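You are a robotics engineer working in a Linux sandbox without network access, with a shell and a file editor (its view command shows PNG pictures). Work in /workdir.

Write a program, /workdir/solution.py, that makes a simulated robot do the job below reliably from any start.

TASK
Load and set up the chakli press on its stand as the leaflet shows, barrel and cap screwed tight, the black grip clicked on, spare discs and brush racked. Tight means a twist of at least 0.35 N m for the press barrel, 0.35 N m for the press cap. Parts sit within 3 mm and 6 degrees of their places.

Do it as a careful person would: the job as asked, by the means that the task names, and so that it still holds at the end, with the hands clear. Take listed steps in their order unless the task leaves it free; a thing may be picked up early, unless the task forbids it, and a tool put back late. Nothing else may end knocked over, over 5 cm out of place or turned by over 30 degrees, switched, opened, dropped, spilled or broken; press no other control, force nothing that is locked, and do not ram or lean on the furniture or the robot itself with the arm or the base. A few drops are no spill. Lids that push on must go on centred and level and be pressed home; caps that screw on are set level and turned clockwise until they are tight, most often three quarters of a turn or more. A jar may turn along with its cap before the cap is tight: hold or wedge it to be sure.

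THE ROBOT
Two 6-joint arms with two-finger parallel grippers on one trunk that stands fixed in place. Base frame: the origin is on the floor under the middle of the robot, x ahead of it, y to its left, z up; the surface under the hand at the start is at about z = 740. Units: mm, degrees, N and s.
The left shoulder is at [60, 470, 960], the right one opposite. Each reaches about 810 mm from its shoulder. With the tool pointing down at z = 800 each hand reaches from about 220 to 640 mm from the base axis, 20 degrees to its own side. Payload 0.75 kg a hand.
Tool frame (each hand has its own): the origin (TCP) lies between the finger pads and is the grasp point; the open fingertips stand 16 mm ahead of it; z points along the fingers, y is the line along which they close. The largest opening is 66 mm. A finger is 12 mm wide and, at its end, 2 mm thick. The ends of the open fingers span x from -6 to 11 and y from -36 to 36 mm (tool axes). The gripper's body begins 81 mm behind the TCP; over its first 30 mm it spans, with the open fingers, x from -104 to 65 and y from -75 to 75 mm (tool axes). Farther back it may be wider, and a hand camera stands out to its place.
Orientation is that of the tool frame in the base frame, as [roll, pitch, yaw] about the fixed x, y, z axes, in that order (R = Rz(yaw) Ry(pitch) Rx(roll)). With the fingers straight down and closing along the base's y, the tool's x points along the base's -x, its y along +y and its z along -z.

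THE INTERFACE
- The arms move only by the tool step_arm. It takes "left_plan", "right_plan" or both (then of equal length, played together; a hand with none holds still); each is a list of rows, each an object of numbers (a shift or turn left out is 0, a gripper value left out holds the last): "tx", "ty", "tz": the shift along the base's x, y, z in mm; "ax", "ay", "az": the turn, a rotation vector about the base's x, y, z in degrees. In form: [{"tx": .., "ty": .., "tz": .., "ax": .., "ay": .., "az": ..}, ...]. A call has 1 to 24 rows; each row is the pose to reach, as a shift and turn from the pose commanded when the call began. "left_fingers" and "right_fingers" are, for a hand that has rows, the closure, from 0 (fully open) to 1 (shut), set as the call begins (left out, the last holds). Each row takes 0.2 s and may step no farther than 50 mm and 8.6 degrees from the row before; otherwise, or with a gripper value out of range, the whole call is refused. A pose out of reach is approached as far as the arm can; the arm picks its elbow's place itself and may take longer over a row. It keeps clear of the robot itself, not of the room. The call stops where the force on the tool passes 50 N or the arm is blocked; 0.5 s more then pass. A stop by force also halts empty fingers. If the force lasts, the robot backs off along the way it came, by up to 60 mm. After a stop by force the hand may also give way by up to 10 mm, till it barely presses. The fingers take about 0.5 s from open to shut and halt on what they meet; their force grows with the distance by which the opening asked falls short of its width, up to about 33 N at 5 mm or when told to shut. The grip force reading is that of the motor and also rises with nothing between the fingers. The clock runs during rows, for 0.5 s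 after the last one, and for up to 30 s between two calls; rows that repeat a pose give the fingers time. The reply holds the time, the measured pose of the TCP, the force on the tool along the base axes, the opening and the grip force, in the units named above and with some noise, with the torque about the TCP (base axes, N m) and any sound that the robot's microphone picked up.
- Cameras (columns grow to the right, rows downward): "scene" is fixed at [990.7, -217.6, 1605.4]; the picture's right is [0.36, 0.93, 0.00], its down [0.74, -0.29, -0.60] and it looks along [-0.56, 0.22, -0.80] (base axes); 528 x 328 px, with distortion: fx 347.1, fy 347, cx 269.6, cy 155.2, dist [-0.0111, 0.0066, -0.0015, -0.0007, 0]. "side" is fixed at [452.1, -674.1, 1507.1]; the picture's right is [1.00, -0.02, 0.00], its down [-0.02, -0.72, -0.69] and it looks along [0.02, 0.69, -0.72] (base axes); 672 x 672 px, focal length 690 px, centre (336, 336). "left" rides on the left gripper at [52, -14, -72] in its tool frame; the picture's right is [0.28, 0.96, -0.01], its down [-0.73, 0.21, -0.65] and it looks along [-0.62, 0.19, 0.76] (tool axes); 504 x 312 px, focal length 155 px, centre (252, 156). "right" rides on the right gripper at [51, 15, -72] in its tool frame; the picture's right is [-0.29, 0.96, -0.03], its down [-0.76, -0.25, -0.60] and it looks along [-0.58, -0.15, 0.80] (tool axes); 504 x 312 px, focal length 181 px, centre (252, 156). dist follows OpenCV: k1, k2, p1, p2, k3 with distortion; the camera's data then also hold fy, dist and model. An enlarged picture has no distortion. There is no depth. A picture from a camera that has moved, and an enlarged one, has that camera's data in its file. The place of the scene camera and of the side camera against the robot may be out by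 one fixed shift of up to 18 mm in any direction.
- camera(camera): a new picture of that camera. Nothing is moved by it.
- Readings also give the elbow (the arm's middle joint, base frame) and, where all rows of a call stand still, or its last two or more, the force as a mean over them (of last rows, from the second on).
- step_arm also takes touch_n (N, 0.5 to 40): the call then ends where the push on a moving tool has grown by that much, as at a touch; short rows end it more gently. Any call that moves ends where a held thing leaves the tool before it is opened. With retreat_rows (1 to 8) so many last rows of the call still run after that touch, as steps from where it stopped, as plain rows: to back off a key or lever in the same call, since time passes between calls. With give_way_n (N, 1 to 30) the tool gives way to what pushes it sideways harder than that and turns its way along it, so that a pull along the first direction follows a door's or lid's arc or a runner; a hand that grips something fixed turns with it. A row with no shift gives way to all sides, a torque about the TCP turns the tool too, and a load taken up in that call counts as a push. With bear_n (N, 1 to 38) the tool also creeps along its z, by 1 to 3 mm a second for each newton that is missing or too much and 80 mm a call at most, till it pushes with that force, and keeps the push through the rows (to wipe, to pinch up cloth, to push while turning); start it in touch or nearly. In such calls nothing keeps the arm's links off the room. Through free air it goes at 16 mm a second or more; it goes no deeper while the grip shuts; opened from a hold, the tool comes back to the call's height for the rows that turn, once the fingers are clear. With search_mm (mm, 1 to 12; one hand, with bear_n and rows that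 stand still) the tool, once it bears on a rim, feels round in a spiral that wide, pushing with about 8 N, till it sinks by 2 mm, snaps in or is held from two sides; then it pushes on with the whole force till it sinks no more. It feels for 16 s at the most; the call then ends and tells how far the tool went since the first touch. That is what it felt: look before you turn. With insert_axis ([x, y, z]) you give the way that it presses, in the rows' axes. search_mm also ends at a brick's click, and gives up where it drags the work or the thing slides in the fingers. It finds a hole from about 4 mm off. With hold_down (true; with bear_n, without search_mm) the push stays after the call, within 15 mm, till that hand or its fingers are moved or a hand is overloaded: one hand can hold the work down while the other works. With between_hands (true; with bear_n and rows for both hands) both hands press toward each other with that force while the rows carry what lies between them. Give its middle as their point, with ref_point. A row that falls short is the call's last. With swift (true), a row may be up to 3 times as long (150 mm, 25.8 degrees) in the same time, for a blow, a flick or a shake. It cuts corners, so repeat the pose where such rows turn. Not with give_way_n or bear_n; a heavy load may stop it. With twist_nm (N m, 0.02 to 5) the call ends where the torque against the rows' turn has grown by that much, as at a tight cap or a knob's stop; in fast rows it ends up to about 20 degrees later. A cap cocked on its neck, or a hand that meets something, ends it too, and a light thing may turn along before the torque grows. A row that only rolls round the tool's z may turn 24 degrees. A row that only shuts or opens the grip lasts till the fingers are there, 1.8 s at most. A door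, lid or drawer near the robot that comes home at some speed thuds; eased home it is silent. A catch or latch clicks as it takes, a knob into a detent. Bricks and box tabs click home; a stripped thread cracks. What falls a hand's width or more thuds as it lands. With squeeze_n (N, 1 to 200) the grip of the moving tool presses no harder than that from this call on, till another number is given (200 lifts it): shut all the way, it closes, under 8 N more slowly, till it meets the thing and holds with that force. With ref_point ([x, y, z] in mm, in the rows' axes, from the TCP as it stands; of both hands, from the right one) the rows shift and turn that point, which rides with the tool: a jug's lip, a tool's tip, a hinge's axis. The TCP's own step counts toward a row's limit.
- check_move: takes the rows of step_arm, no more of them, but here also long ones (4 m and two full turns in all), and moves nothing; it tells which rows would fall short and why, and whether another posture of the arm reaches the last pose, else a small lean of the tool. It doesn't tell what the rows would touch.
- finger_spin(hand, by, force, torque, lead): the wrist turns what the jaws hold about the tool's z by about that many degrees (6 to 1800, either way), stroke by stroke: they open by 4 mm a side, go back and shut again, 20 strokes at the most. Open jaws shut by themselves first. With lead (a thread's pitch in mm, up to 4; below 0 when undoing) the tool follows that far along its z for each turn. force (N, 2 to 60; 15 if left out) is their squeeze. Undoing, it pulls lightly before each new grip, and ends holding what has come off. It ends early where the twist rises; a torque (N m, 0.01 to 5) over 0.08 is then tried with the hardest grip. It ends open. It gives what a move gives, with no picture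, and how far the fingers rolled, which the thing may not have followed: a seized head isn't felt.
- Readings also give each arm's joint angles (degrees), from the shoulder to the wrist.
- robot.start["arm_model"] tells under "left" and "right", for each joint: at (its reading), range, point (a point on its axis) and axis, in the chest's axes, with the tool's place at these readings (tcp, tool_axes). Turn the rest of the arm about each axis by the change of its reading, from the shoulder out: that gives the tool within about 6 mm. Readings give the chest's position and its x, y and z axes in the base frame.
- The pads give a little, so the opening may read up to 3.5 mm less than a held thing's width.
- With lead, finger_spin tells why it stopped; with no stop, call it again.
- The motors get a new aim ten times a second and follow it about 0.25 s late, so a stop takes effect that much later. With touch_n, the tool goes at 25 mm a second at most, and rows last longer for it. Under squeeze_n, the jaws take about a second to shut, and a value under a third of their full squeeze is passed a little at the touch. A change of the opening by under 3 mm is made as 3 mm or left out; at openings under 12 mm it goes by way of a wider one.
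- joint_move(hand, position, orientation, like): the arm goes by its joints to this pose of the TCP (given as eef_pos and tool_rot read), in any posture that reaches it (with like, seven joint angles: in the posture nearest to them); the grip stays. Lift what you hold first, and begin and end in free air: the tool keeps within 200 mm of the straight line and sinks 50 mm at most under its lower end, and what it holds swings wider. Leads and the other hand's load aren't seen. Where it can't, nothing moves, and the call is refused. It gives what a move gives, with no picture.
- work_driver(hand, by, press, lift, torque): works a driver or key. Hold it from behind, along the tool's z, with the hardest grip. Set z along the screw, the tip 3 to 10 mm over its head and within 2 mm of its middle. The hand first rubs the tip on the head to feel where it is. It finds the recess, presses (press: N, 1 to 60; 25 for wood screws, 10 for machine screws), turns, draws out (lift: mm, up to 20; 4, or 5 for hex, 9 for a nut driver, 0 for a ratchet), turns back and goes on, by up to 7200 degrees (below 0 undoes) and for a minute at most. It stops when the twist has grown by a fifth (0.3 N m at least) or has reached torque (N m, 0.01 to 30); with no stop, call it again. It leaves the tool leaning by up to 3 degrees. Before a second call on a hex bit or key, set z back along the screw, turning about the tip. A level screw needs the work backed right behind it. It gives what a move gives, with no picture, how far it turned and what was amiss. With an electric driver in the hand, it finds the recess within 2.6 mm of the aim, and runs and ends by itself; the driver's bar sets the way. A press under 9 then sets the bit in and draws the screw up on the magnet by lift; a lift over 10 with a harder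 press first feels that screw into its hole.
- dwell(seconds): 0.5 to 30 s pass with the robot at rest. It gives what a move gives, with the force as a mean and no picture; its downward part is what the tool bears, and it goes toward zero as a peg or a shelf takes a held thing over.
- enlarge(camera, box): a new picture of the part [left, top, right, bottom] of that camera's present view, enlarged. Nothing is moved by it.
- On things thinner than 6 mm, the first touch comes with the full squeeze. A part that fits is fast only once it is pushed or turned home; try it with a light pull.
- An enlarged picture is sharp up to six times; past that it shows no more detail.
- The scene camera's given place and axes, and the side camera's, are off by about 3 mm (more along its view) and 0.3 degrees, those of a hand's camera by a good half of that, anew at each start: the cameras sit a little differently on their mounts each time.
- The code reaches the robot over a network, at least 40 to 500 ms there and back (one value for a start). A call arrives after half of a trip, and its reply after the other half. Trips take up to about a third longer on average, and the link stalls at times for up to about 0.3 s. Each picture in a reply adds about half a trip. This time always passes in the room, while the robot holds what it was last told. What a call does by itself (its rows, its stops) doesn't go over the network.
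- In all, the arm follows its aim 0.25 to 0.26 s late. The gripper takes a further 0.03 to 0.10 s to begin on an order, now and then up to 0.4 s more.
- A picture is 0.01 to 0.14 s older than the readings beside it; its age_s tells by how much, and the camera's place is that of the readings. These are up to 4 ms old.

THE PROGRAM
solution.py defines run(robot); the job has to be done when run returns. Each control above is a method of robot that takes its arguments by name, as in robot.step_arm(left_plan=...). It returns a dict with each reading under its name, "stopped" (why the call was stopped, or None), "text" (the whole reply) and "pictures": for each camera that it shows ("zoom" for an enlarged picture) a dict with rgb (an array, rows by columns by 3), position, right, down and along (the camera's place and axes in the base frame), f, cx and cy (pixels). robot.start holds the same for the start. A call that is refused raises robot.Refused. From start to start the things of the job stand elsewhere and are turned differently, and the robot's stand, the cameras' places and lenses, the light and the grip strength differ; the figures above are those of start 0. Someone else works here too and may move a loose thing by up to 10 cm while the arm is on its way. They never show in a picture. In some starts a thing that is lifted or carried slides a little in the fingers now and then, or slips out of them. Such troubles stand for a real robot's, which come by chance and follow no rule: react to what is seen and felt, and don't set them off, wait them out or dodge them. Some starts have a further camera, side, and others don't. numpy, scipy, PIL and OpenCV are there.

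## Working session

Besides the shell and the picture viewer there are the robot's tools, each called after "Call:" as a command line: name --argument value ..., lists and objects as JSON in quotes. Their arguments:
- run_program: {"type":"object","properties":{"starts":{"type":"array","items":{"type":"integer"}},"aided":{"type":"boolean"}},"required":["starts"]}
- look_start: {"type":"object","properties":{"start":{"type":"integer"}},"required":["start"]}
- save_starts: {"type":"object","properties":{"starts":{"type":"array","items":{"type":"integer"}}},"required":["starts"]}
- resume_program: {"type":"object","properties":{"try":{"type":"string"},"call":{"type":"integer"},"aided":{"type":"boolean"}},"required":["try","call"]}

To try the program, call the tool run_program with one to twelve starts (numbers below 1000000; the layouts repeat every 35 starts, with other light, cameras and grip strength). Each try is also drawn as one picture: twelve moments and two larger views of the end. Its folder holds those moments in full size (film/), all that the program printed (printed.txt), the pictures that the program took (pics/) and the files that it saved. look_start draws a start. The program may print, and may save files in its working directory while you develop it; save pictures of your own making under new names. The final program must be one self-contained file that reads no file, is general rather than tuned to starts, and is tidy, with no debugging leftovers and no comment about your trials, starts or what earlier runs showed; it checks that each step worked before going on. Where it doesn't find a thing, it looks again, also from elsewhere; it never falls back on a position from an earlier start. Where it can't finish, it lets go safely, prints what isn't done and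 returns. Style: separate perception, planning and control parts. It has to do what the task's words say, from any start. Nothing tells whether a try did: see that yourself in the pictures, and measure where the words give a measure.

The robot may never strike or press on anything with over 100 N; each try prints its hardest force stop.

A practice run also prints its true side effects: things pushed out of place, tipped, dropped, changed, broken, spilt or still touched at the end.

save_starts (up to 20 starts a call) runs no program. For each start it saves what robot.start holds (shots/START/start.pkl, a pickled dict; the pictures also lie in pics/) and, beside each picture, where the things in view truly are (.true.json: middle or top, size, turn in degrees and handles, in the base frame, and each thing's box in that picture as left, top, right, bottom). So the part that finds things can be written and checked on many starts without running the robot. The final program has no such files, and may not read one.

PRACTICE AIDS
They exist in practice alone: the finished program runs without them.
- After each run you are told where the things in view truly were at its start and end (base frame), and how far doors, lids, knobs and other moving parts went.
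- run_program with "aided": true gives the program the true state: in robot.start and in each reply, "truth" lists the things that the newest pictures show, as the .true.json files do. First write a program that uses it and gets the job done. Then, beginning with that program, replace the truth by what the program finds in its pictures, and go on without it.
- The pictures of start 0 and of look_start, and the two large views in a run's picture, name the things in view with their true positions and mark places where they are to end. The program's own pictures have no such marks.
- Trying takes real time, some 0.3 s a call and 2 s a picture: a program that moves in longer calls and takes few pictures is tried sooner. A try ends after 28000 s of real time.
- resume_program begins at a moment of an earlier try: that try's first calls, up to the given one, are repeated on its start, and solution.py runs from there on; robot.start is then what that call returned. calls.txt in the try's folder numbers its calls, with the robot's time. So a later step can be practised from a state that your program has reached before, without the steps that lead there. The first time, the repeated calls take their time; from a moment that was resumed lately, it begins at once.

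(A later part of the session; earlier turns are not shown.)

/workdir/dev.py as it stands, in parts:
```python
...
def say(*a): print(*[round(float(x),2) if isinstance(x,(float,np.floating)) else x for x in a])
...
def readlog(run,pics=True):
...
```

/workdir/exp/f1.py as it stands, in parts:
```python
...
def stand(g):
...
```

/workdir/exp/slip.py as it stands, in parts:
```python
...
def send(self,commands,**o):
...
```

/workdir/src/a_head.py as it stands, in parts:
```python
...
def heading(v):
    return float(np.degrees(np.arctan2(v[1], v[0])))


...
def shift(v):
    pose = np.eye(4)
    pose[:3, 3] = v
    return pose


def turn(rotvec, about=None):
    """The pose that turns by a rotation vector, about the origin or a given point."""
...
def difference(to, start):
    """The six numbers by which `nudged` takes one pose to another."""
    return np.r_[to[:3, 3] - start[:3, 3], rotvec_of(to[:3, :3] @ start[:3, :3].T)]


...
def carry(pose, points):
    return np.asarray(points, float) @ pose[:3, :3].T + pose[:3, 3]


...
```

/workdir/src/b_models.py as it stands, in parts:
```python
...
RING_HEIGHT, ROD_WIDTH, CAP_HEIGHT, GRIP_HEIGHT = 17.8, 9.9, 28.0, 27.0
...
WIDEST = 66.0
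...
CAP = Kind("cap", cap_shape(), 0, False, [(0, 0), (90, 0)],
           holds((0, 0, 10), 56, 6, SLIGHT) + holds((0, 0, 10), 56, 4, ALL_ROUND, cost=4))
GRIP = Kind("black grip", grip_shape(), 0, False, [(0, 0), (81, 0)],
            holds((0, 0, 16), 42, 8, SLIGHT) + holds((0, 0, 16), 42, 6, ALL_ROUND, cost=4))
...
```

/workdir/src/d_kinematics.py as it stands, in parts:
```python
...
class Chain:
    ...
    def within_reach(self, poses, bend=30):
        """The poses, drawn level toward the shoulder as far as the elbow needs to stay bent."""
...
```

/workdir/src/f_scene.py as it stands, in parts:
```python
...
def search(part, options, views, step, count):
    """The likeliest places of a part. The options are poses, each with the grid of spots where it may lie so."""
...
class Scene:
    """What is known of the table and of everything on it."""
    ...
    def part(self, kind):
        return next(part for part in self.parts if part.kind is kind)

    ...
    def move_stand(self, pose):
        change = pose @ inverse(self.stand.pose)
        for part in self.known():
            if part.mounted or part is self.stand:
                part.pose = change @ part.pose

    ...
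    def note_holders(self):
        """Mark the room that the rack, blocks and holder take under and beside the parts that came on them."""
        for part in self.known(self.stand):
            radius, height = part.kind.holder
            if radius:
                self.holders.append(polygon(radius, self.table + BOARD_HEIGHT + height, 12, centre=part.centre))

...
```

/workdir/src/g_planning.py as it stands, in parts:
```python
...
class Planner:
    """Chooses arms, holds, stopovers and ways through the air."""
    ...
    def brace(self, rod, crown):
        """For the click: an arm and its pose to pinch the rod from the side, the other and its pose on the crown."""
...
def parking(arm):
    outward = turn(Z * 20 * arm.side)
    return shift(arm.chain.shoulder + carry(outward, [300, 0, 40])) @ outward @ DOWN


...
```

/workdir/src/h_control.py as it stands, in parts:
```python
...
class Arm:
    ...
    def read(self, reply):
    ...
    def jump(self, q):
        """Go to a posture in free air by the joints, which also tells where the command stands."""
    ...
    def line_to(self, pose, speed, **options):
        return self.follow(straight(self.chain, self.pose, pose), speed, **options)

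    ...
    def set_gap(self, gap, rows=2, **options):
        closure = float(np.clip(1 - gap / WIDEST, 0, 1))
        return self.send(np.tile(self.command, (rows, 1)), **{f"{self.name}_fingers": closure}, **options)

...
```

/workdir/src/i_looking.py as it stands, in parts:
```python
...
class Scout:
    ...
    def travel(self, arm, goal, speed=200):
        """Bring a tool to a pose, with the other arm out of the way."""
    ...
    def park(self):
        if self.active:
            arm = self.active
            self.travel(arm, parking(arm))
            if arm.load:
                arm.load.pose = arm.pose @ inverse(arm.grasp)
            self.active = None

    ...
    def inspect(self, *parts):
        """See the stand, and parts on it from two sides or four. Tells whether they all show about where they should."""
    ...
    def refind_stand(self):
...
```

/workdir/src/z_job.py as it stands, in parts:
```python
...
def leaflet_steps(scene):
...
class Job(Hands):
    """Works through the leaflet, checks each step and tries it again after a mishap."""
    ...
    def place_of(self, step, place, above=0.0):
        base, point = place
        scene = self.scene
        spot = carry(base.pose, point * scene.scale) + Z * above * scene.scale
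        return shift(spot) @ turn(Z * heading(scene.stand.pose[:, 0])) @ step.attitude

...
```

```bash
cd /workdir && cat ty.py tr.py ta.py | head -80; python ta.py 040_start128 785 875 | cut -c1-200 | head -80
```

```text
import sys; sys.path.insert(0,'/workdir')
from dev import *
# ty.py RUN from to names : z and yaw only, when changed
run,a,b=sys.argv[1],int(sys.argv[2]),int(sys.argv[3]); i=-1; last=None
for n,k,r in readlog(run,False):
    if n=='note': continue
    i+=1
    if not a<=i<=b or not r.get('truth'): continue
    s=' '.join(f"{w} z{t['centre'][2]} y{t['yaw']} t{t['tilt']}|" for w in sys.argv[4:] for t in r.get('truth',[]) if w in t['name'])
    if s!=last: print(i,n[:4],s)
    last=s
"""tr.py RUN a b thingA thingB : true centre of A minus B, with tilt, per call that changes it"""
import sys; from dev import *
i=-1;a,b=map(int,sys.argv[2:4]);last=None
for n,k,r in readlog(sys.argv[1],False):
    if n=='note': continue
    i+=1
    if i>b: break
    if i<a or not r.get('truth'): continue
    A,B=([t for t in r['truth'] if w in t['name']] for w in sys.argv[4:6])
    if A and B:
        s=f"{np.array(A[0]['centre'])-B[0]['centre']} yaw {A[0]['yaw']} tilt {A[0]['tilt']} | B {B[0]['centre']} tilt {B[0]['tilt']}"
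        if s!=last: print(i,n[:4],s)
        last=s
"""ta.py RUN a b : all true changes"""
import sys; from dev import *
i=-1;a,b=map(int,sys.argv[2:4]);last={}
for n,k,r in readlog(sys.argv[1],False):
    if n=='note': continue
    i+=1
    if i>b: break
    cnt={}
    for t in r.get('truth') or []:
        if 'centre' not in t: continue
        cnt[t['name']]=cnt.get(t['name'],0)+1; nm=t['name']+str(cnt[t['name']]); v=(*t['centre'],t['yaw'],t['tilt'])
        if i>=a and (last.get(nm)!=v or (i==a and len(sys.argv)>4)): print(i,nm,last.get(nm),'->',v,t['size'])
        last[nm]=v
789 black palm grip1 (495.0, -316.0, 772.0, -18.0, 0) -> (495.0, -315.0, 797.0, -18.0, 0) [43.0, 43.0, 28.0]
790 black palm grip1 (495.0, -315.0, 797.0, -18.0, 0) -> (407.0, -62.0, 955.0, -5.0, 0) [43.0, 43.0, 28.0]
793 black palm grip1 (407.0, -62.0, 955.0, -5.0, 0) -> (406.0, -62.0, 943.0, -5.0, 0) [43.0, 43.0, 28.0]
794 black palm grip1 (406.0, -62.0, 943.0, -5.0, 0) -> (407.0, -62.0, 935.0, -5.0, 0) [43.0, 43.0, 28.0]
795 black palm grip1 (407.0, -62.0, 935.0, -5.0, 0) -> (407.0, -62.0, 933.0, -5.0, 0) [43.0, 43.0, 28.0]
796 black palm grip1 (407.0, -62.0, 933.0, -5.0, 0) -> (407.0, -63.0, 929.0, -5.0, 0) [43.0, 43.0, 28.0]
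797 dough roll1 (405.0, -61.0, 804.0, 130.0, 0) -> (405.0, -61.0, 803.0, 130.0, 0) [37.0, 37.0, 59.0]
797 press plunger1 (407.0, -62.0, 879.0, 45.0, 0) -> (407.0, -62.0, 876.0, 45.0, 0) [40.0, 40.0, 90.0]
797 black palm grip1 (407.0, -63.0, 929.0, -5.0, 0) -> (407.0, -63.0, 922.0, -5.0, 0) [43.0, 43.0, 28.0]
798 dough roll1 (405.0, -61.0, 803.0, 130.0, 0) -> (405.0, -61.0, 802.0, 130.0, 0) [37.0, 37.0, 59.0]
798 press plunger1 (407.0, -62.0, 876.0, 45.0, 0) -> (407.0, -63.0, 876.0, 45.0, 0) [40.0, 40.0, 90.0]
799 dough roll1 (405.0, -61.0, 802.0, 130.0, 0) -> (405.0, -61.0, 803.0, 130.0, 0) [37.0, 37.0, 59.0]
810 press plunger1 (407.0, -63.0, 876.0, 45.0, 0) -> (407.0, -62.0, 877.0, 45.0, 0) [40.0, 40.0, 90.0]
810 black palm grip1 (407.0, -63.0, 922.0, -5.0, 0) -> (407.0, -63.0, 923.0, -5.0, 0) [43.0, 43.0, 28.0]
812 press plunger1 (407.0, -62.0, 877.0, 45.0, 0) -> (407.0, -62.0, 878.0, 45.0, 0) [40.0, 40.0, 90.0]
812 black palm grip1 (407.0, -63.0, 923.0, -5.0, 0) -> (407.0, -63.0, 924.0, -5.0, 0) [43.0, 43.0, 28.0]
815 dough roll1 (405.0, -61.0, 803.0, 130.0, 0) -> (405.0, -61.0, 804.0, 130.0, 0) [37.0, 37.0, 59.0]
815 press plunger1 (407.0, -62.0, 878.0, 45.0, 0) -> (408.0, -63.0, 878.0, 45.0, 1) [40.0, 40.0, 90.0]
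815 steel wing grip1 (407.0, -63.0, 848.0, -164.0, 0) -> (407.0, -63.0, 849.0, -164.0, 0) [127.0, 61.0, 6.0]
815 black palm grip1 (407.0, -63.0, 924.0, -5.0, 0) -> (408.0, -63.0, 924.0, -2.0, 1) [43.0, 43.0, 28.0]
818 dough roll1 (405.0, -61.0, 804.0, 130.0, 0) -> (405.0, -60.0, 804.0, 130.0, 0) [37.0, 37.0, 59.0]
820 dough roll1 (405.0, -60.0, 804.0, 130.0, 0) -> (405.0, -60.0, 803.0, 130.0, 0) [37.0, 37.0, 59.0]
820 press plunger1 (408.0, -63.0, 878.0, 45.0, 1) -> (408.0, -63.0, 877.0, 45.0, 0) [40.0, 40.0, 90.0]
820 steel wing grip1 (407.0, -63.0, 849.0, -164.0, 0) -> (407.0, -63.0, 848.0, -164.0, 0) [127.0, 61.0, 6.0]
820 black palm grip1 (408.0, -63.0, 924.0, -2.0, 1) -> (408.0, -63.0, 923.0, -2.0, 1) [43.0, 43.0, 28.0]
821 black palm grip1 (408.0, -63.0, 923.0, -2.0, 1) -> (408.0, -63.0, 923.0, -2.0, 0) [43.0, 43.0, 28.0]
824 press cap1 (407.0, -62.0, 866.0, 157.0, 0) -> (407.0, -62.0, 866.0, 158.0, 0) [57.0, 57.0, 29.0]
825 black palm grip1 (408.0, -63.0, 923.0, -2.0, 0) -> (408.0, -63.0, 922.0, -2.0, 0) [43.0, 43.0, 28.0]
827 dough roll1 (405.0, -60.0, 803.0, 130.0, 0) -> (405.0, -60.0, 802.0, 130.0, 0) [37.0, 37.0, 59.0]
827 press plunger1 (408.0, -63.0, 877.0, 45.0, 0) -> (408.0, -63.0, 875.0, 45.0, 0) [40.0, 40.0, 90.0]
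827 black palm grip1 (408.0, -63.0, 922.0, -2.0, 0) -> (408.0, -63.0, 921.0, -2.0, 0) [43.0, 43.0, 28.0]
828 dough roll1 (405.0, -60.0, 802.0, 130.0, 0) -> (405.0, -60.0, 800.0, 130.0, 0) [37.0, 37.0, 59.0]
828 press plunger1 (408.0, -63.0, 875.0, 45.0, 0) -> (408.0, -63.0, 871.0, 45.0, 0) [40.0, 40.0, 90.0]
828 black palm grip1 (408.0, -63.0, 921.0, -2.0, 0) -> (408.0, -63.0, 917.0, -2.0, 0) [43.0, 43.0, 28.0]
829 dough roll1 (405.0, -60.0, 800.0, 130.0, 0) -> (405.0, -60.0, 799.0, 130.0, 0) [37.0, 37.0, 59.0]
829 press plunger1 (408.0, -63.0, 871.0, 45.0, 0) -> (408.0, -63.0, 869.0, 45.0, 0) [40.0, 40.0, 90.0]
829 black palm grip1 (408.0, -63.0, 917.0, -2.0, 0) -> (408.0, -63.0, 915.0, -2.0, 0) [43.0, 43.0, 28.0]
831 black palm grip1 (408.0, -63.0, 915.0, -2.0, 0) -> (408.0, -63.0, 914.0, -2.0, 0) [43.0, 43.0, 28.0]
832 black palm grip1 (408.0, -63.0, 914.0, -2.0, 0) -> (408.0, -63.0, 915.0, -2.0, 0) [43.0, 43.0, 28.0]
833 six sided press ring1 (407.0, -62.0, 775.0, 12.0, 0) -> (407.0, -63.0, 775.0, 13.0, 0) [59.0, 68.0, 18.0]
833 press plunger1 (408.0, -63.0, 869.0, 45.0, 0) -> (408.0, -63.0, 870.0, 45.0, 0) [40.0, 40.0, 90.0]
833 steel wing grip1 (407.0, -63.0, 848.0, -164.0, 0) -> (408.0, -63.0, 849.0, -164.0, 0) [127.0, 61.0, 6.0]
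833 press barrel1 (407.0, -62.0, 819.0, 148.0, 0) -> (407.0, -63.0, 819.0, 148.0, 0) [57.0, 57.0, 90.0]
833 press cap1 (407.0, -62.0, 866.0, 158.0, 0) -> (407.0, -63.0, 866.0, 158.0, 0) [57.0, 57.0, 29.0]
833 black palm grip1 (408.0, -63.0, 915.0, -2.0, 0) -> (408.0, -63.0, 916.0, -2.0, 0) [43.0, 43.0, 28.0]
834 dough roll1 (405.0, -60.0, 799.0, 130.0, 0) -> (405.0, -61.0, 803.0, 130.0, 0) [37.0, 37.0, 59.0]
834 press plunger1 (408.0, -63.0, 870.0, 45.0, 0) -> (408.0, -64.0, 876.0, 45.0, 0) [40.0, 40.0, 90.0]
834 steel wing grip1 (408.0, -63.0, 849.0, -164.0, 0) -> (408.0, -63.0, 849.0, -163.0, 0) [127.0, 61.0, 6.0]
834 press barrel1 (407.0, -63.0, 819.0, 148.0, 0) -> (407.0, -63.0, 819.0, 149.0, 0) [57.0, 57.0, 90.0]
834 press cap1 (407.0, -63.0, 866.0, 158.0, 0) -> (408.0, -63.0, 866.0, 158.0, 0) [57.0, 57.0, 29.0]
834 black palm grip1 (408.0, -63.0, 916.0, -2.0, 0) -> (408.0, -64.0, 922.0, -2.0, 0) [43.0, 43.0, 28.0]
835 press plunger1 (408.0, -64.0, 876.0, 45.0, 0) -> (408.0, -64.0, 877.0, 45.0, 0) [40.0, 40.0, 90.0]
835 black palm grip1 (408.0, -64.0, 922.0, -2.0, 0) -> (408.0, -64.0, 923.0, -2.0, 0) [43.0, 43.0, 28.0]
836 dough roll1 (405.0, -61.0, 803.0, 130.0, 0) -> (405.0, -60.0, 803.0, 130.0, 0) [37.0, 37.0, 59.0]
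836 press plunger1 (408.0, -64.0, 877.0, 45.0, 0) -> (408.0, -63.0, 877.0, 45.0, 0) [40.0, 40.0, 90.0]
836 steel wing grip1 (408.0, -63.0, 849.0, -163.0, 0) -> (407.0, -63.0, 849.0, -163.0, 0) [127.0, 61.0, 6.0]
836 press cap1 (408.0, -63.0, 866.0, 158.0, 0) -> (407.0, -63.0, 866.0, 158.0, 0) [57.0, 57.0, 29.0]
836 black palm grip1 (408.0, -64.0, 923.0, -2.0, 0) -> (408.0, -63.0, 923.0, -2.0, 0) [43.0, 43.0, 28.0]
852 press plunger1 (408.0, -63.0, 877.0, 45.0, 0) -> (407.0, -63.0, 877.0, 46.0, 0) [40.0, 40.0, 90.0]
852 black palm grip1 (408.0, -63.0, 923.0, -2.0, 0) -> (407.0, -62.0, 923.0, 4.0, 0) [43.0, 43.0, 28.0]
855 press plunger1 (407.0, -63.0, 877.0, 46.0, 0) -> (407.0, -63.0, 878.0, 46.0, 0) [40.0, 40.0, 90.0]
855 steel wing grip1 (407.0, -63.0, 849.0, -163.0, 0) -> (407.0, -63.0, 848.0, -163.0, 0) [127.0, 61.0, 6.0]
857 press plunger1 (407.0, -63.0, 878.0, 46.0, 0) -> (408.0, -62.0, 877.0, 46.0, 0) [40.0, 40.0, 90.0]
857 black palm grip1 (407.0, -62.0, 923.0, 4.0, 0) -> (408.0, -62.0, 923.0, 4.0, 0) [43.0, 43.0, 28.0]
858 black palm grip1 (408.0, -62.0, 923.0, 4.0, 0) -> (407.0, -63.0, 923.0, 3.0, 0) [43.0, 43.0, 28.0]
859 black palm grip1 (407.0, -63.0, 923.0, 3.0, 0) -> (408.0, -62.0, 923.0, 3.0, 0) [43.0, 43.0, 28.0]
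862 dough roll1 (405.0, -60.0, 803.0, 130.0, 0) -> (405.0, -61.0, 803.0, 130.0, 0) [37.0, 37.0, 59.0]
862 black palm grip1 (408.0, -62.0, 923.0, 3.0, 0) -> (408.0, -62.0, 922.0, 3.0, 0) [43.0, 43.0, 28.0]
863 dough roll1 (405.0, -61.0, 803.0, 130.0, 0) -> (405.0, -61.0, 802.0, 130.0, 0) [37.0, 37.0, 59.0]
863 press plunger1 (408.0, -62.0, 877.0, 46.0, 0) -> (407.0, -62.0, 876.0, 46.0, 0) [40.0, 40.0, 90.0]
864 dough roll1 (405.0, -61.0, 802.0, 130.0, 0) -> (405.0, -61.0, 801.0, 130.0, 0) [37.0, 37.0, 59.0]
864 press plunger1 (407.0, -62.0, 876.0, 46.0, 0) -> (407.0, -63.0, 873.0, 46.0, 0) [40.0, 40.0, 90.0]
864 black palm grip1 (408.0, -62.0, 922.0, 3.0, 0) -> (408.0, -62.0, 919.0, 3.0, 0) [43.0, 43.0, 28.0]
865 dough roll1 (405.0, -61.0, 801.0, 130.0, 0) -> (405.0, -61.0, 799.0, 130.0, 0) [37.0, 37.0, 59.0]
865 press plunger1 (407.0, -63.0, 873.0, 46.0, 0) -> (407.0, -63.0, 869.0, 46.0, 0) [40.0, 40.0, 90.0]
865 black palm grip1 (408.0, -62.0, 919.0, 3.0, 0) -> (407.0, -62.0, 915.0, 3.0, 0) [43.0, 43.0, 28.0]
867 press cap1 (407.0, -63.0, 866.0, 158.0, 0) -> (407.0, -62.0, 866.0, 158.0, 0) [57.0, 57.0, 29.0]
868 press plunger1 (407.0, -63.0, 869.0, 46.0, 0) -> (407.0, -62.0, 869.0, 46.0, 0) [40.0, 40.0, 90.0]
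868 press barrel1 (407.0, -63.0, 819.0, 149.0, 0) -> (407.0, -62.0, 819.0, 149.0, 0) [57.0, 57.0, 90.0]
868 black palm grip1 (407.0, -62.0, 915.0, 3.0, 0) -> (407.0, -62.0, 915.0, 3.0, 1) [43.0, 43.0, 28.0]
```

```bash
cd /workdir && cat src/h_control.py
```

```text
# ============================================================================ control

ROW_TIME = 0.2
ROW_KEYS = ("tx", "ty", "tz", "ax", "ay", "az")
STIFFNESS = np.array([1.2, 4.5, 4.5, 1.3, 4.5, 0.17])   # N m for each degree that a joint trails its command


class Mishap(Exception):
    """Something went otherwise than planned; the step can be tried again."""


class Stuck(Exception):
    """The job cannot go on."""


class Lag:
    """Learns how far each joint stays behind its command: by its load and by the way that it last turned."""

    def __init__(self):
        # per joint: constant, times load, times direction, times direction and load
        self.terms = np.array([[0, 0, 0.12, 0], [0, -0.13, 0.28, 0.056], [0, -0.10, 0, 0.07],
                               [0, -0.8, 0, 0], [0, -0.55, 0.11, 0], [0, 0, 0.08, 0]], float)
        self.spread = np.array([np.diag([0.08, s, 0.08, s]) ** 2 for s in (0, 0.02, 0.02, 0.3, 0.2, 0.3)])

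    @staticmethod
    def features(load, direction):
        return np.stack([np.ones_like(load), load, direction, direction * np.abs(load)], axis=-1)

    def predict(self, load, direction):
        return (self.features(load, direction) * self.terms).sum(axis=-1)

    def learn(self, load, direction, lag, joints):
        for j in joints:
            f = self.features(load, direction)[j]
            self.spread[j] += np.diag([0.004, 0, 0.004, 0]) ** 2
            gain = self.spread[j] @ f / (f @ self.spread[j] @ f + 0.22 ** 2)
            self.terms[j] += gain * (lag[j] - f @ self.terms[j])
            self.spread[j] -= np.outer(gain, f @ self.spread[j])


class Arm:
    """One arm with its gripper and camera. Postures and poses are the true ones, as far as calibration knows."""

    def __init__(self, robot, name):
        self.robot, self.name = robot, name
        self.chain = Chain(robot.start["arm_model"][name], robot.start[f"{name}_eef_pos"])
        self.side = np.sign(self.chain.shoulder[1])
        self.offsets = np.zeros(6)
        self.read(robot.start)
        self.lens = View(robot.start["pictures"][name])
        self.mount = inverse(self.pose) @ self.lens.pose
        self.command = self.measured
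        self.command_known = False
        self.direction = np.zeros(6)
        self.lag = Lag()
        self.snapped = False            # whether a snap has been heard since this was last cleared
        self.load = self.hold = None    # the part in the hand, and how it was taken
        self.grasp = None               # the tool's pose in that part's frame

    def read(self, reply):
        def value(key):
            return np.array(reply[f"{self.name}_{key}"], float)
        q = value("joint angles")[JOINTS] * self.chain.signs
        roll, pitch, yaw = value("tool_rot")
        pose = shift(value("eef_pos")) @ turn(Z * yaw) @ turn(Y * pitch) @ turn(X * roll)
        miss = np.r_[difference(pose, self.chain.pose(q)), np.zeros(6)]
        weights = np.repeat([0.4, 1, 1], [3, 3, 6])
        slopes = np.r_[self.chain.jacobian(q), np.eye(6)] * weights[:, None]
        self.measured = q + np.linalg.lstsq(slopes, miss * weights, rcond=None)[0]
        self.gap, self.force, self.torque = float(value("finger_gap")), value("ft_force"), value("ft_torque")

    @property
    def q(self):
        return self.measured + self.offsets

    @property
    def pose(self):
        return self.chain.pose(self.q)

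    def call(self, control, **arguments):
        try:
            reply = getattr(self.robot, control)(**arguments)
        except self.robot.Refused as refusal:
            raise Mishap(f"the {self.name} arm refused a move: {refusal}") from None
        self.read(reply)
        self.snapped |= "snap" in reply["text"].partition("heard")[2]
        return reply

    def send(self, commands, **options):
        """Run one row for each commanded posture."""
        for batch in np.array_split(commands, -(-len(commands) // 24)):
            start = self.chain.pose(self.command)
            rows = [dict(zip(ROW_KEYS, difference(pose, start).round(3).tolist())) for pose in self.chain.pose(batch)]
            reply = self.call("step_arm", **{f"{self.name}_plan": rows}, **options)
            self.command = batch[-1]
            if reply["stopped"]:
                self.forget_command()
                if "twist_nm" not in options:
                    raise Mishap(f"the {self.name} arm was stopped: {reply['stopped']}")
                break
        return reply

    def forget_command(self):
        """After the robot has set the command by itself, take it to be where the arm rests."""
        self.direction = np.zeros(6)
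        self.command = self.commands_for(self.q, self.direction)
        self.command_known = False

    def commands_for(self, postures, directions):
        return postures - self.offsets + self.lag.predict(self.chain.weight_torques(postures), directions)

    def follow(self, path, speed, rest=1, learn=True, force=None, **options):
        """Move through postures that lie close together, easing in and out, perhaps exerting a force."""
        before = self.q
        postures = timed(self.chain, np.vstack([before, path]), speed)
        directions = []
        for step in np.diff(np.vstack([before, postures]), axis=0):
            self.direction = np.where(np.abs(step) > 0.04 / len(postures), np.sign(step), self.direction)
            directions.append(self.direction)
        commands = self.commands_for(postures, np.array(directions))
        if force is not None:
            commands, learn = commands + self.chain.torques(postures[-1], force) / STIFFNESS, False
        reply = self.send(short_steps(self.chain, [self.command, *commands, *[commands[-1]] * rest]), **options)
        note("lag", self.name, self.q, self.direction, self.command - self.measured, postures[-1], self.q - before, speed, self.command_known and learn)  # DEV
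        if np.abs(self.q - postures[-1]).max() > 3.5:
            self.command_known = False
        if learn and self.command_known:
            moved = np.flatnonzero((self.q - before) * self.direction > 0.08)
            self.lag.learn(self.chain.weight_torques(self.q), self.direction, self.command - self.measured, moved)
        return reply

    def jump(self, q):
        """Go to a posture in free air by the joints, which also tells where the command stands."""
        self.direction = np.sign(q - self.q)
        command = self.commands_for(q, self.direction)
        m = self.chain.pose(command)
        angles = np.degrees([np.arctan2(m[2, 1], m[2, 2]), -np.arcsin(m[2, 0]), np.arctan2(m[1, 0], m[0, 0])])
        like = np.insert(command * self.chain.signs, 2, 0)
        reply = self.call("joint_move", hand=self.name, position=m[:3, 3].tolist(), orientation=angles.tolist(),
                          like=like.tolist())
        self.command, self.command_known = command, not reply["stopped"]

    def line_to(self, pose, speed, **options):
        return self.follow(straight(self.chain, self.pose, pose), speed, **options)

    def exert(self, pose, push=0.0, twist=0.0):
        """Push down (N) and twist clockwise (N m) on what keeps the tool at a pose; with neither, relax there."""
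        q, self.direction = self.chain.solve(pose), np.zeros(6)
        command = self.commands_for(q, self.direction) + self.chain.torques(q, -Z * push, -Z * twist) / STIFFNESS
        return self.send(short_steps(self.chain, [self.command, (self.command + command) / 2, command]))

    def look(self, points=None, margin=0):
        """A picture by the hand's camera, enlarged to what lies within a margin (mm) of some points."""
        camera, size = self.pose @ self.mount, self.lens.size
        middle, half = size / 2, size / 2
        if points is not None:
            seen = carry(inverse(camera), np.reshape(points, (-1, 3)))
            pixels = self.lens.project(np.r_[seen + (X + Y) * margin, seen - (X + Y) * margin]).clip(0, size)
            half = size / 2 * max((np.ptp(pixels, axis=0) / size).max(), 1 / 5)
            middle = np.clip((pixels.min(axis=0) + pixels.max(axis=0)) / 2, half, size - half)
        box = np.r_[middle - half, middle + half].round().astype(int).tolist()
        view = View(self.robot.enlarge(camera=self.name, box=box)["pictures"]["zoom"])
        view.joints = self.measured
        if self.load:
            self.load.pose = self.pose @ inverse(self.grasp)
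        return self.seat(view, self.pose)

    def seat(self, view, tool):
        """Give a picture the pose of this arm's camera for a pose of the tool, with all that the hand hides."""
        view.pose = tool @ self.mount
        view.blockers = [(fingers_shape(round(self.gap)), inverse(self.mount), 1.0)]
        if self.load:
            view.blockers.append((self.load.shape, inverse(self.grasp @ self.mount), 1.0))
        return view

    def set_gap(self, gap, rows=2, **options):
        closure = float(np.clip(1 - gap / WIDEST, 0, 1))
        return self.send(np.tile(self.command, (rows, 1)), **{f"{self.name}_fingers": closure}, **options)

    def widen(self, gap):
        """Open the fingers in the least steps that they make, so that they strike nothing hard."""
        for step in np.linspace(self.gap, gap, max(1, int((gap - self.gap) / 3.2)) + 1)[1:]:
            self.set_gap(step, rows=2)


def straight(chain, start, end):
    """Postures along the straight way between two poses."""
    six = difference(end, start)
    count = int(max(length(six[:3]) / 8, length(six[3:]) / 4)) + 1
    return chain.solve(chain.within_reach([nudged(start, six * (i + 1) / count) for i in range(count)], 18))


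def row_lengths(chain, postures, longest, widest):
    """The steps between postures, counted in rows of the given length (mm) and turn (degrees)."""
    poses = chain.pose(postures)
    steps = np.array([difference(b, a) for a, b in zip(poses, poses[1:])])
    return np.maximum(np.linalg.norm(steps[:, :3], axis=1) / longest, np.linalg.norm(steps[:, 3:], axis=1) / widest)


def timed(chain, path, speed):
    """One posture for each row along a path, at this speed (mm/s) between a slow start and a slow end."""
    lengths = row_lengths(chain, path, speed * ROW_TIME, min(7.0, speed / 8))
    marks = np.r_[0, np.cumsum(np.maximum(lengths, np.abs(np.diff(path, axis=0)).max(axis=1) / 10) + 1e-9)]
    rows = np.arange(int(marks[-1] + min(2.2, 2.5 * marks[-1])) + 1)
    pace = np.minimum(1, np.minimum((rows + 1) / 2, (rows[::-1] + 0.5) / 3.2))
    return np.array([np.interp(np.cumsum(pace) / pace.sum() * marks[-1], marks, joint) for joint in path.T]).T


def short_steps(chain, commands):
    """The commands after the first, with more put in where a row would step too far."""
    commands = np.array(commands)
    counts = row_lengths(chain, commands, 48, 8.3).astype(int) + 1
    return np.vstack([np.linspace(a, b, n + 1)[1:] for a, b, n in zip(commands, commands[1:], counts)])
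```

```bash
cd /workdir && cat > exp/ck.py <<'E'
import glob,re,sys
for d in sorted(glob.glob('runs/0[2-4]*_start*')):
    try: L=open(d+'/log.txt').read().splitlines()
    except Exception: 
        fs=glob.glob(d+'/**/log.txt',recursive=True)
        if not fs: continue
        L=open(fs[0]).read().splitlines()
    tries=[];cur=None
    for l in L:
        if ' brace ' in l or l.split()[1:2]==['brace']: cur=[];tries.append(cur)
        m=re.search(r' press (\d+) (\S+) \[(.*)\]',l)
        if m and cur is not None: cur.append((int(m[1]),float(m[2]),float(m[3].split()[-1])))
        m=re.search(r'lifted \[(.*)\]',l)
        if m and cur: cur.append(('L',0,float(m[1].split()[2])))
    for t in tries[:2]:
        if not t: continue
        p=[x for x in t if x[0]!='L']; z0=p[0][2]
        print(d[5:],len(tries),' '.join(f"{a}:{f:.0f}/{z0-z:.1f}" for a,f,z in p[2:]),'lift',[x[2] for x in t if x[0]=='L'])
E
python exp/ck.py
```

```text
026_start33 6 10:7/0.0 13:10/0.0 16:14/0.2 19:20/0.3 22:24/0.4 25:20/1.3 28:25/2.2 31:26/6.3 34:37/8.5 37:40/8.6 lift [4.45]
026_start33 6 10:13/0.3 13:15/0.3 16:14/0.3 19:18/0.3 22:20/0.4 25:24/0.5 28:29/1.6 31:23/2.7 34:28/3.7 37:29/5.2 40:36/7.4 43:44/7.5 lift [4.78]
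027_start1 1 10:6/-0.0 13:10/0.2 16:14/0.2 19:19/0.3 22:16/0.4 25:27/1.4 lift [2.8]
027_start10 1 10:5/0.0 13:10/0.4 16:16/0.7 19:16/1.5 lift [-0.19]
027_start2 1 10:8/0.7 13:14/0.9 16:14/0.9 19:18/1.2 22:24/1.2 25:25/1.3 28:22/2.1 lift [0.42]
027_start9 1 10:6/0.1 13:11/0.3 16:14/0.8 19:16/1.3 lift [-0.24]
028_start11 1 10:10/0.0 13:10/-0.0 16:16/0.4 19:18/1.5 22:22/1.7 25:22/1.7 28:25/1.7 31:28/1.8 34:29/1.8 37:31/2.8 lift [3.38]
028_start18 1 10:5/0.5 13:8/0.7 16:13/0.8 19:17/0.9 22:20/1.0 25:21/1.1 28:26/2.4 lift [1.27]
028_start19 1 10:12/0.3 13:15/0.3 16:13/0.5 19:19/1.5 lift [0.28]
028_start21 1 10:9/0.0 13:13/0.1 16:14/0.2 19:18/0.3 22:20/0.3 25:22/0.4 28:28/1.5 lift [2.55]
028_start6 1 10:8/1.4 13:9/1.6 16:16/1.7 19:17/1.8 22:21/1.8 25:22/1.9 28:21/3.1 31:28/4.8 34:28/7.8 lift [5.31]
030_start13 1 10:6/0.1 13:13/0.3 16:15/0.4 19:17/0.4 22:24/0.6 25:26/0.7 28:25/1.4 lift [1.71]
030_start14 1 10:10/0.1 13:15/0.2 16:14/0.2 19:18/0.2 22:23/0.4 25:20/0.4 28:25/1.5 lift [0.06]
030_start17 1 10:3/2.2 lift [2.08]
030_start20 1 10:7/1.7 13:13/1.9 16:14/2.0 19:18/2.1 22:19/2.2 25:23/2.2 28:24/2.3 31:33/3.6 lift [1.44]
030_start22 1 10:7/0.2 13:13/0.4 16:16/0.6 19:20/0.7 22:17/0.8 25:26/2.0 lift [0.25]
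030_start7 1 10:7/0.3 13:11/1.2 16:13/2.5 lift [2.67]
030_start8 1 10:9/2.2 13:13/2.2 16:11/2.3 19:15/2.5 22:20/2.5 25:20/2.8 28:26/3.4 lift [0.43]
031_start24 1 10:8/0.3 13:9/0.3 16:17/0.6 19:17/0.6 22:19/0.7 25:22/1.5 28:22/3.8 lift [3.45]
031_start26 1 10:8/0.1 13:9/0.7 16:13/1.2 19:15/1.3 22:19/1.4 25:21/1.7 28:23/2.5 lift [0.63]
031_start27 1 10:12/0.1 13:10/0.1 16:16/0.2 19:19/0.2 22:19/0.3 25:24/0.6 28:24/0.7 31:28/2.3 lift [2.26]
031_start35 1 10:10/0.1 13:8/0.3 16:16/0.3 19:16/0.4 22:17/0.9 25:20/1.6 lift [2.32]
031_start40 1 10:7/0.1 13:8/0.5 16:12/0.4 19:17/1.4 lift [4.5]
031_start50 1 10:8/0.2 13:11/0.4 16:17/0.7 19:20/1.7 lift [0.75]
031_start58 1 10:6/0.4 13:8/1.2 16:12/1.2 19:16/1.6 22:18/4.0 lift [3.19]
031_start67 1 10:7/0.8 13:10/2.2 16:14/2.5 19:17/2.6 22:18/2.7 25:22/2.7 28:23/4.3 lift [1.64]
035_start11 1 10:7/-0.1 13:9/0.0 16:15/0.0 19:17/0.8 22:21/1.3 25:24/1.3 28:27/1.5 31:26/1.6 34:28/2.5 lift [1.7]
035_start29 1 10:5/1.0 lift [4.1]
035_start30 1 10:6/0.3 13:10/1.0 16:15/1.1 19:20/1.1 22:19/1.3 25:20/1.3 28:22/1.3 31:29/2.2 lift [2.05]
035_start31 1 10:10/0.0 13:15/0.2 16:17/0.2 19:20/0.1 22:23/0.3 25:24/1.2 lift [2.05]
035_start34 1 10:12/0.4 13:10/0.3 16:14/0.4 19:16/0.4 22:20/0.4 25:24/0.4 28:26/0.4 31:26/1.4 lift [1.92]
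035_start39 1 10:13/0.2 13:12/0.2 16:16/0.2 19:16/0.5 22:20/1.1 25:25/2.0 lift [3.0]
035_start71 1 10:6/2.2 13:7/3.0 16:17/3.1 19:16/3.3 22:19/3.3 25:20/3.3 28:21/4.5 lift [2.08]
035_start88 1 10:11/0.0 13:13/0.0 16:17/0.1 19:19/0.2 22:20/0.2 25:21/0.2 28:24/0.4 31:26/1.5 34:26/5.8 lift [5.69]
035_start95 1 10:12/0.1 13:8/-0.0 16:14/0.1 19:17/0.1 22:19/0.1 25:23/0.2 28:25/0.1 31:25/1.0 lift [3.42]
037_start12 1 10:11/0.4 13:16/0.7 16:12/0.7 19:14/0.7 22:18/0.9 25:18/2.7 28:20/4.8 lift [4.39]
038_start0 1 10:6/0.1 13:10/0.8 16:12/2.0 lift [0.07]
038_start10 1 10:8/0.5 13:9/0.7 16:12/0.9 19:15/1.9 lift [0.16]
038_start13 1 10:5/0.0 13:11/0.2 16:15/0.4 19:20/0.4 22:20/0.5 25:24/0.6 28:25/1.5 lift [0.91]
038_start17 1 10:12/2.0 lift [2.72]
038_start2 1 10:11/1.5 13:12/1.5 16:18/1.6 19:17/1.6 22:18/1.7 25:26/2.8 lift [2.47]
038_start21 1 10:8/0.1 13:9/0.1 16:15/0.1 19:19/0.1 22:17/0.2 25:24/0.2 28:26/0.5 31:28/1.6 lift [0.84]
038_start22 1 10:10/0.1 13:14/0.2 16:13/0.2 19:17/0.3 22:19/0.4 25:21/1.3 lift [3.77]
038_start23 1 10:8/0.2 13:14/1.5 16:16/1.7 19:16/1.8 22:21/1.9 25:20/2.9 lift [1.08]
038_start28 3 10:6/0.2 13:9/1.0 16:16/1.2 19:19/1.3 22:19/1.5 25:21/3.1 28:24/5.1 31:27/5.5 34:35/5.5 37:40/5.6 lift [3.56]
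038_start28 3 10:8/1.1 13:9/1.5 16:14/2.0 19:18/2.0 22:22/2.5 25:22/3.7 28:23/5.2 31:27/5.3 34:34/5.4 37:38/5.5 lift [2.52]
038_start5 1 10:6/0.1 13:8/1.0 16:17/2.4 19:17/2.5 22:22/2.5 25:22/3.3 lift [0.65]
038_start8 1 10:7/1.9 13:10/2.4 16:13/2.5 19:16/2.6 22:19/2.6 25:22/2.7 28:22/3.8 lift [-0.06]
040_start107 1 10:7/1.0 13:7/2.7 16:18/3.1 19:15/4.0 lift [1.33]
040_start110 1 10:10/0.0 13:15/0.2 16:16/0.2 19:15/0.3 22:18/0.4 25:18/2.1 lift [2.87]
040_start113 1 10:7/0.8 13:10/2.6 16:19/4.3 19:17/5.1 lift [1.69]
040_start115 1 10:10/0.1 13:11/0.0 16:14/0.3 19:15/0.3 22:19/0.2 25:22/0.4 28:26/1.6 lift [1.65]
040_start117 1 10:8/0.1 13:10/0.1 16:12/0.2 19:15/0.3 22:19/0.4 25:23/0.6 28:24/0.6 31:27/1.7 lift [2.34]
040_start120 1 10:6/-0.0 13:11/-0.0 16:14/1.0 lift [3.81]
040_start122 1 10:8/1.8 13:10/3.6 lift [1.39]
040_start127 1 10:6/-0.1 13:9/0.1 16:11/1.3 lift [0.48]
040_start128 6 10:7/0.2 13:11/0.3 16:15/0.4 19:18/0.5 22:20/2.2 25:20/6.4 28:22/8.4 31:34/8.5 34:39/8.6 lift [4.29]
040_start128 6 10:7/0.1 13:13/0.3 16:14/0.4 19:14/1.3 22:18/4.0 25:19/7.7 28:26/7.9 31:35/8.1 34:37/8.2 37:42/8.5 lift [6.42]
040_start133 1 10:10/0.2 13:13/0.8 16:18/1.3 19:20/1.3 22:20/1.4 25:23/2.5 lift [4.25]
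```

```bash
cd /workdir && grep -n "def brace" -A32 src/g_planning.py; grep -n -i "plunger\|ROD_WIDTH\|GRIP" src/b_models.py
```

```text
238:    def brace(self, rod, crown):
239-        """For the click: an arm and its pose to pinch the rod from the side, the other and its pose on the crown."""
240-        relief = Relief(self.scene, *(self.scene.part(kind) for kind in (PLUNGER, CAP, GRIP)))
241-        pitches, ways = np.meshgrid([10, 15, 20, 26], np.arange(0, 360, 6))
242-        pinches = np.array([shift(rod + Z * (3 - 0.2 * (pitch - 10))) @ turn(Z * way) @ turn(X * 180)
243-                            @ turn(Y * (90 - pitch)) @ shift([0.55, 0, 7 - TIP])
244-                            for pitch, way in zip(pitches.flat, ways.flat)])
245-        presses = np.array([shift(crown) @ turn(Z * way) @ turn(X * lean) @ DOWN @ shift([-4.25, 0, -TIP])
246-                            for way in ways[:, 0] for lean in range(-30, 31, 6)])
247-        options = []
248-        for holder, presser in (self.arms, self.arms[::-1]):
249-            holding = sum(self.tool_costs(holder, pinches @ shift(-Z * back), WIDEST, relief) for back in (0, 60))
250-            pinch = pinches[(holding := holding + pitches.ravel() / 4).argmin()]
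251-            pressing = self.tool_costs(presser, presses, 0, relief) + 8 * np.abs(presses[:, 2, 1])
252-            pressing += (2 * presses[:, :2, 0] + 6 * presses[:, :2, 2]) @ pinch[:2, 2]
253-            options.append((holding.min() + pressing.min(), holder, pinch, presser, presses[pressing.argmin()]))
254-        return min(options, key=lambda option: option[0])
255-
256-    def shown(self, arm, tool, part, shape):
257-        """How many samples of a part's edges a hand's camera sees from a pose of the tool."""
258-        lens = arm.seat(copy.copy(arm.lens), tool)
259-        back = inverse(lens.pose)
260-        others = [(other.shape, back @ other.pose, 0.3) for other in self.scene.neighbours(part, arm.load)]
261-        return len(Contour(lens, shape, back @ part.pose, others))
262-
263-    def vantages(self, arm, part, afresh):
264-        """The cost of seeing a part closely from two sides, and the poses for it: `afresh`, far from the present one."""
265-        ways = np.arange(0, 360, 20)
266-        distances, leans = np.array([(175, 14), (215, 14), (270, 14), (190, 26), (190, 2), (230, -6)]).T
267-        poses = np.array([[shift(part.centre) @ turn(Z * way) @ turn(-Y * lean) @ DOWN
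268-                           @ shift(-arm.mount[:3, 3] - SIGHT * far) for far, lean in zip(distances, leans)] for way in ways])
269-        relief, sparse = Relief(self.scene), part.shape.thinned(100)
270-        costs = sum(self.tool_costs(arm, shift(-Z * lower) @ poses, arm.gap, relief) for lower in (0, 20))
14:RING_HEIGHT, ROD_WIDTH, CAP_HEIGHT, GRIP_HEIGHT = 17.8, 9.9, 28.0, 27.0
57:def plunger_shape():
78:def grip_shape():
81:    shape.solids.append((Hull(polygon(18.5, 23.4), polygon(5, GRIP_HEIGHT)), None))
170:BY_PIN = holds((0, 0, 80), 6.9, 4.5, (0, 10, 20))     # the fingertips can bear on the shoulder of the plunger's rod
183:PLUNGER = Kind("plunger", plunger_shape(), 0, False, [(0, 0), (102, 0)],
184:               holds((0, 0, 62), ROD_WIDTH, 9, SLIGHT) + holds((0, 0, 42), ROD_WIDTH, 5, STEEP))
185:WING = Kind("wing grip", wing_shape(), 180, True, [(0, 8), (0, 0)],
189:GRIP = Kind("black grip", grip_shape(), 0, False, [(0, 0), (81, 0)],
206:CAP_HOME = Tightening(BY_SKIRT, 0.65, 7, 5)     # less than the barrel's twist, which would turn with the wing grip
```

```bash
cd /workdir && cat build.py devhead.py devtail.py; sed -n 1,200p dev.py | grep -n "def " ; ls runs/040_start128; sed -n 800,812p runs/040_start128/calls.txt | cut -c1-160; cat runs/040_start128/printed.txt | tail -5
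```

```text
"""build.py [exp/eN.py | final]"""
import sys,glob,re
a=sys.argv[1] if len(sys.argv)>1 else ''
src=''.join(open(f).read() for f in sorted(glob.glob('/workdir/src/[a-z]_*.py')))
if a=='final': out=''.join(l for l in src.splitlines(True) if not l.rstrip().endswith('# DEV'))
else: out=open('/workdir/devhead.py').read()+src+('\n'+open(a).read() if a else '')+open('/workdir/devtail.py').read()
compile(out,'solution.py','exec'); open('/workdir/solution.py','w').write(out); print(len(out.splitlines()),'lines')
import os
os.environ['OPENBLAS_NUM_THREADS']='1'; os.environ['OMP_NUM_THREADS']='1'
SKIP_DISCS=False

# ---- development wrapper
import pickle as _pk, time as _tm, traceback as _tb
np.set_printoptions(precision=2,suppress=True,linewidth=200)
class _Rec:
    def __init__(s,robot):
        s._r=robot; s.start=robot.start; s.Refused=robot.Refused; s.f=open('log.pkl','wb'); s.n=0; s.clock=0; s.truth={}; s.last=robot.start
        s.t=open('log.txt','w'); s.put('start',{},robot.start)
    def put(s,n,k,r):
        r=dict(r)
        if r.get('pictures'): r['pictures']={c:{**p,'rgb':cv2.imencode('.png',np.ascontiguousarray(p['rgb']),[16,1])[1].tobytes()} for c,p in r['pictures'].items()}
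        _pk.dump((n,k,r),s.f); s.f.flush()
    def __getattr__(s,n):
        def f(**k):
            s.n+=1
            try: r=getattr(s._r,n)(**k)
            except s.Refused as e:
                s.put(n,k,{'refused':str(e)}); say('REFUSED',n,str(e)[:200]); raise
            s.put(n,k,r); s.clock=r.get('clock',s.clock); s.last=r
            if r.get('stopped'): say('STOPPED',n,r['stopped'])
            for l in r.get('text','').split('\n'):
                if any(w in l.lower() for w in ('sound','heard','thud','click','crack')): say('SOUND',l[:200])
            return r
        return f
def note(kind,*a): _pk.dump(('note',kind,a),REC.f)
def say(*a): print(f'[{REC.n} {REC.clock:.0f}s cpu{_tm.process_time():.0f}]',*[round(float(x),2) if isinstance(x,(float,np.floating)) else x for x in a],file=REC.t,flush=True)
def show(tag,contours,text=''):
    v=contours[0].view; im=v.rgb.copy()
    for c in contours:
        for u,s in zip(c.pixels,c.support()): cv2.circle(im,tuple((u*16).astype(int)),12,(0,255,0) if s>.4 else (255,0,255),-1,cv2.LINE_AA,4)
    cv2.putText(im,f'{REC.n} {tag} {text}',(3,14),0,.45,(0,255,255),1); os.makedirs('ov',exist_ok=True)
    cv2.imwrite(f'ov/{REC.n:04d}_{tag.replace(" ","_")}.jpg',im[...,::-1],[1,85])
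_run=run
def run(robot):
    global REC
    cv2.setNumThreads(1)
    REC=_Rec(robot)
    try: _run(REC)
    except Exception:
        say(_tb.format_exc()); print('CRASH',_tb.format_exc()[-300:])
    import resource
    say('END mem',resource.getrusage(0).ru_maxrss//1024)
7:def rpose(r,h):
9:def draw(view,contours,sc=1,text=''):
16:def sheet(ims,cols,name='v/a.jpg',size=None):
22:def S(s): return np.diag([s,s,s,1.])
23:def note(*a): pass
24:def say(*a): print(*[round(float(x),2) if isinstance(x,(float,np.floating)) else x for x in a])
25:def show(*a): pass
26:def readlog(run,pics=True):
35:def plot(series,title='',size=(480,330),lines=False,xl=None,yl=None):
50:def views009(run):
59:def seat(v):
61:def cal009(s):
67:def replay(run):
calls.txt
film
film.png
log.pkl
log.txt
ov
pics
printed.txt
solution.py
800 1403.3 s step_arm
801 1404.4 s step_arm
802 1406.2 s step_arm
803 1409.7 s step_arm
804 1409.8 s enlarge
805 1410.1 s enlarge
806 1415.0 s step_arm
807 1415.1 s enlarge
808 1416.3 s step_arm
809 1417.7 s step_arm
810 1422.6 s step_arm
811 1423.4 s joint_move
812 1428.0 s step_arm
Stopped, because the black grip did not click on. Not done: black grip, brush.
```

```bash
cd /workdir && cat > exp/mkres.py <<'E'
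"""mkres.py RUN call body.py : build exp/res.py that restores a Job at that call and then runs body(job)"""
import sys,base64,pickle; sys.path.insert(0,'/workdir')
from dev import *
run,call=sys.argv[1],int(sys.argv[2]); i=-1; st={}
for n,k,r in readlog(run,False):
    if n=='note':
        if k in('cal','scene'): st[k]=r
        continue
    i+=1
    if i>call: break
    if n=='step_arm': st['active']='left' if 'left_plan' in k else 'right'
    for t in r.get('truth') or []:
        if 'stand' in t['name'] and 'centre' in t: st['stand']=t
print(st['stand'],st['active'],st['cal'][0][:3,3],heading(st['cal'][0][:,0]))
open('exp/res.py','w').write(f'''
import base64,pickle
ST=pickle.loads(base64.b64decode({base64.b64encode(pickle.dumps(st))!r}))
def restore(robot,upto=GRIP):
    job=Job(robot); stand,scale,cal=ST['cal']
    for a in job.arms:
        a.offsets,a.mount=cal[a.name]
        if a.name==ST['active']: job.active=a
    sc=job.scene=Scene(stand,scale); sc.boards,sc.edge,poses=ST['scene']
    for p,q in zip(sc.parts,poses): p.pose=q
    sc.note_holders(); job.planner=Planner(sc,job.arms)
    job.steps=leaflet_steps(sc)
    for s in job.steps:
        s.part.pose=job.place_of(s,s.seat); s.part.mounted=s.done=True
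        if s.part.kind is upto: break
    t=ST['stand']; h=heading(stand[:,0]); h+=(t['yaw']-h+45)%90-45
    sc.move_stand(shift([*t['centre'][:2],stand[2,3]])@turn(Z*h))
    job.active.jump(job.active.q)
    return job
'''+open(sys.argv[3]).read())
E
cat > exp/k1.py <<'E'
def run(robot):
    job=restore(robot); sc=job.scene
    grip,cap=sc.part(GRIP),sc.part(CAP)
    job.refind_stand(); job.inspect(cap); job.inspect(grip)
    self=job
    rod=carry(cap.pose, Z * CAP_HEIGHT * cap.scale) + Z * 3
    cost, holder, pinch, presser, press = self.planner.brace(rod, carry(grip.pose, Z * GRIP_HEIGHT * grip.scale))
    holder.set_gap(WIDEST, squeeze_n=200)
    self.travel(presser,parking(presser))
    presser.set_gap(0, squeeze_n=200)
    self.travel(holder, pinch @ shift(-Z * 60))
    self.pinch(holder, pinch, ROD_WIDTH * grip.scale)
    pinched, self.active = holder.pose, None
    self.travel(presser, presser.chain.within_reach(shift(Z * 25) @ press, 20), 120)
    for k in range(ROLL):
        holder.send(np.array([holder.command+[0,0,0,0,0,1]]*2))
        say('roll',k+1,difference(holder.pose,pinched),holder.command[5]-holder.measured[5],holder.torque,holder.gap)
    self.press(presser, press)
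    say('snapped',presser.snapped,holder.gap)
    holder.line_to(shift(Z) @ pinched, 15, force=2 * Z)
    self.park(); self.active=holder
    holder.set_gap(WIDEST, rows=3)
    holder.line_to(pinch @ shift(-Z * 60), 60)
ROLL=7
E
python exp/mkres.py 040_start128 807 exp/k1.py && python build.py exp/res.py && python lint.py
```

```text
{'name': 'press stand', 'centre': [415.0, -92.0, 769.0], 'size': [205.0, 153.0, 47.0], 'yaw': -165.0, 'tilt': 0, 'foot_top_z': [746.0, 793.0]} right [528.14 -96.7  772.18] -174.81687920786095
2810 lines
```

Call:
resume_program --try "040_start128" --call 807 --aided true

```text
start 128: the program ran to its end; ended at 1415 s after 0 calls; force stops 0; side effects: none; picture: runs/041_start128/film.png
truly, at the start (base frame, mm): press stand middle [525.0, -94.0, 769.0], turned -174.0 degrees; steel press disc middle [432.0, -389.0, 781.0], turned 79.0 degrees; steel press disc middle [462.0, -395.0, 781.0], turned 79.0 degrees; steel press disc middle [492.0, -400.0, 781.0], turned 79.0 degrees; steel press disc middle [522.0, -406.0, 781.0], turned 79.0 degrees; steel press disc middle [552.0, -412.0, 781.0], turned 79.0 degrees; steel press disc middle [582.0, -417.0, 781.0], turned 79.0 degrees; six sided press ring middle [566.0, 129.0, 767.0], turned 71.0 degrees; brass star disc middle [405.0, -290.0, 769.0], turned -103.0 degrees; dough roll middle [466.0, 309.0, 787.0], turned -79.0 degrees; press plunger middle [549.0, 328.0, 803.0], turned 44.0 degrees; steel wing grip middle [361.0, 231.0, 768.0], turned 67.0 degrees; blue disc brush middle [576.0, -337.0, 802.0], turned 104.0 degrees; press barrel middle [636.0, 282.0, 781.0], turned 33.0 degrees; press cap middle [510.0, 37.0, 760.0], turned 94.0 degrees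; black palm grip middle [495.0, -316.0, 772.0], turned -18.0 degrees
truly, at the end (base frame, mm): press stand middle [415.0, -92.0, 769.0], turned -165.0 degrees; steel press disc middle [495.0, -118.0, 781.0], turned 104.0 degrees; steel press disc middle [468.0, -128.0, 781.0], turned 105.0 degrees; steel press disc middle [441.0, -134.0, 781.0], turned 104.0 degrees; steel press disc middle [412.0, -140.0, 781.0], turned 105.0 degrees; steel press disc middle [386.0, -150.0, 781.0], turned 105.0 degrees; steel press disc middle [357.0, -155.0, 781.0], turned 105.0 degrees; six sided press ring middle [407.0, -62.0, 775.0], turned 12.0 degrees; brass star disc middle [407.0, -63.0, 773.0], turned -53.0 degrees; dough roll middle [405.0, -61.0, 803.0], turned 130.0 degrees; press plunger middle [407.0, -63.0, 876.0], turned 45.0 degrees; steel wing grip middle [407.0, -63.0, 848.0], turned -164.0 degrees; blue disc brush middle [576.0, -337.0, 802.0], turned 104.0 degrees; press barrel middle [407.0, -62.0, 819.0], turned 148.0 degrees; press cap middle [407.0, -62.0, 866.0], turned 157.0 degrees; black palm grip middle [407.0, -63.0, 922.0], turned -5.0 degrees
CRASH olution.py", line 1883, in __init__
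    self.arms = [Arm(robot, name) for name in ("left", "right")]
                 ~~~^^^^^^^^^^^^^
  File "solution.py", line 1711, in __init__
    self.lens = View(robot.start["pictures"][name])
                     ~~~~~~~~~~~~~~~~~~~~~~~^^^^^^
KeyError: 'left'
```

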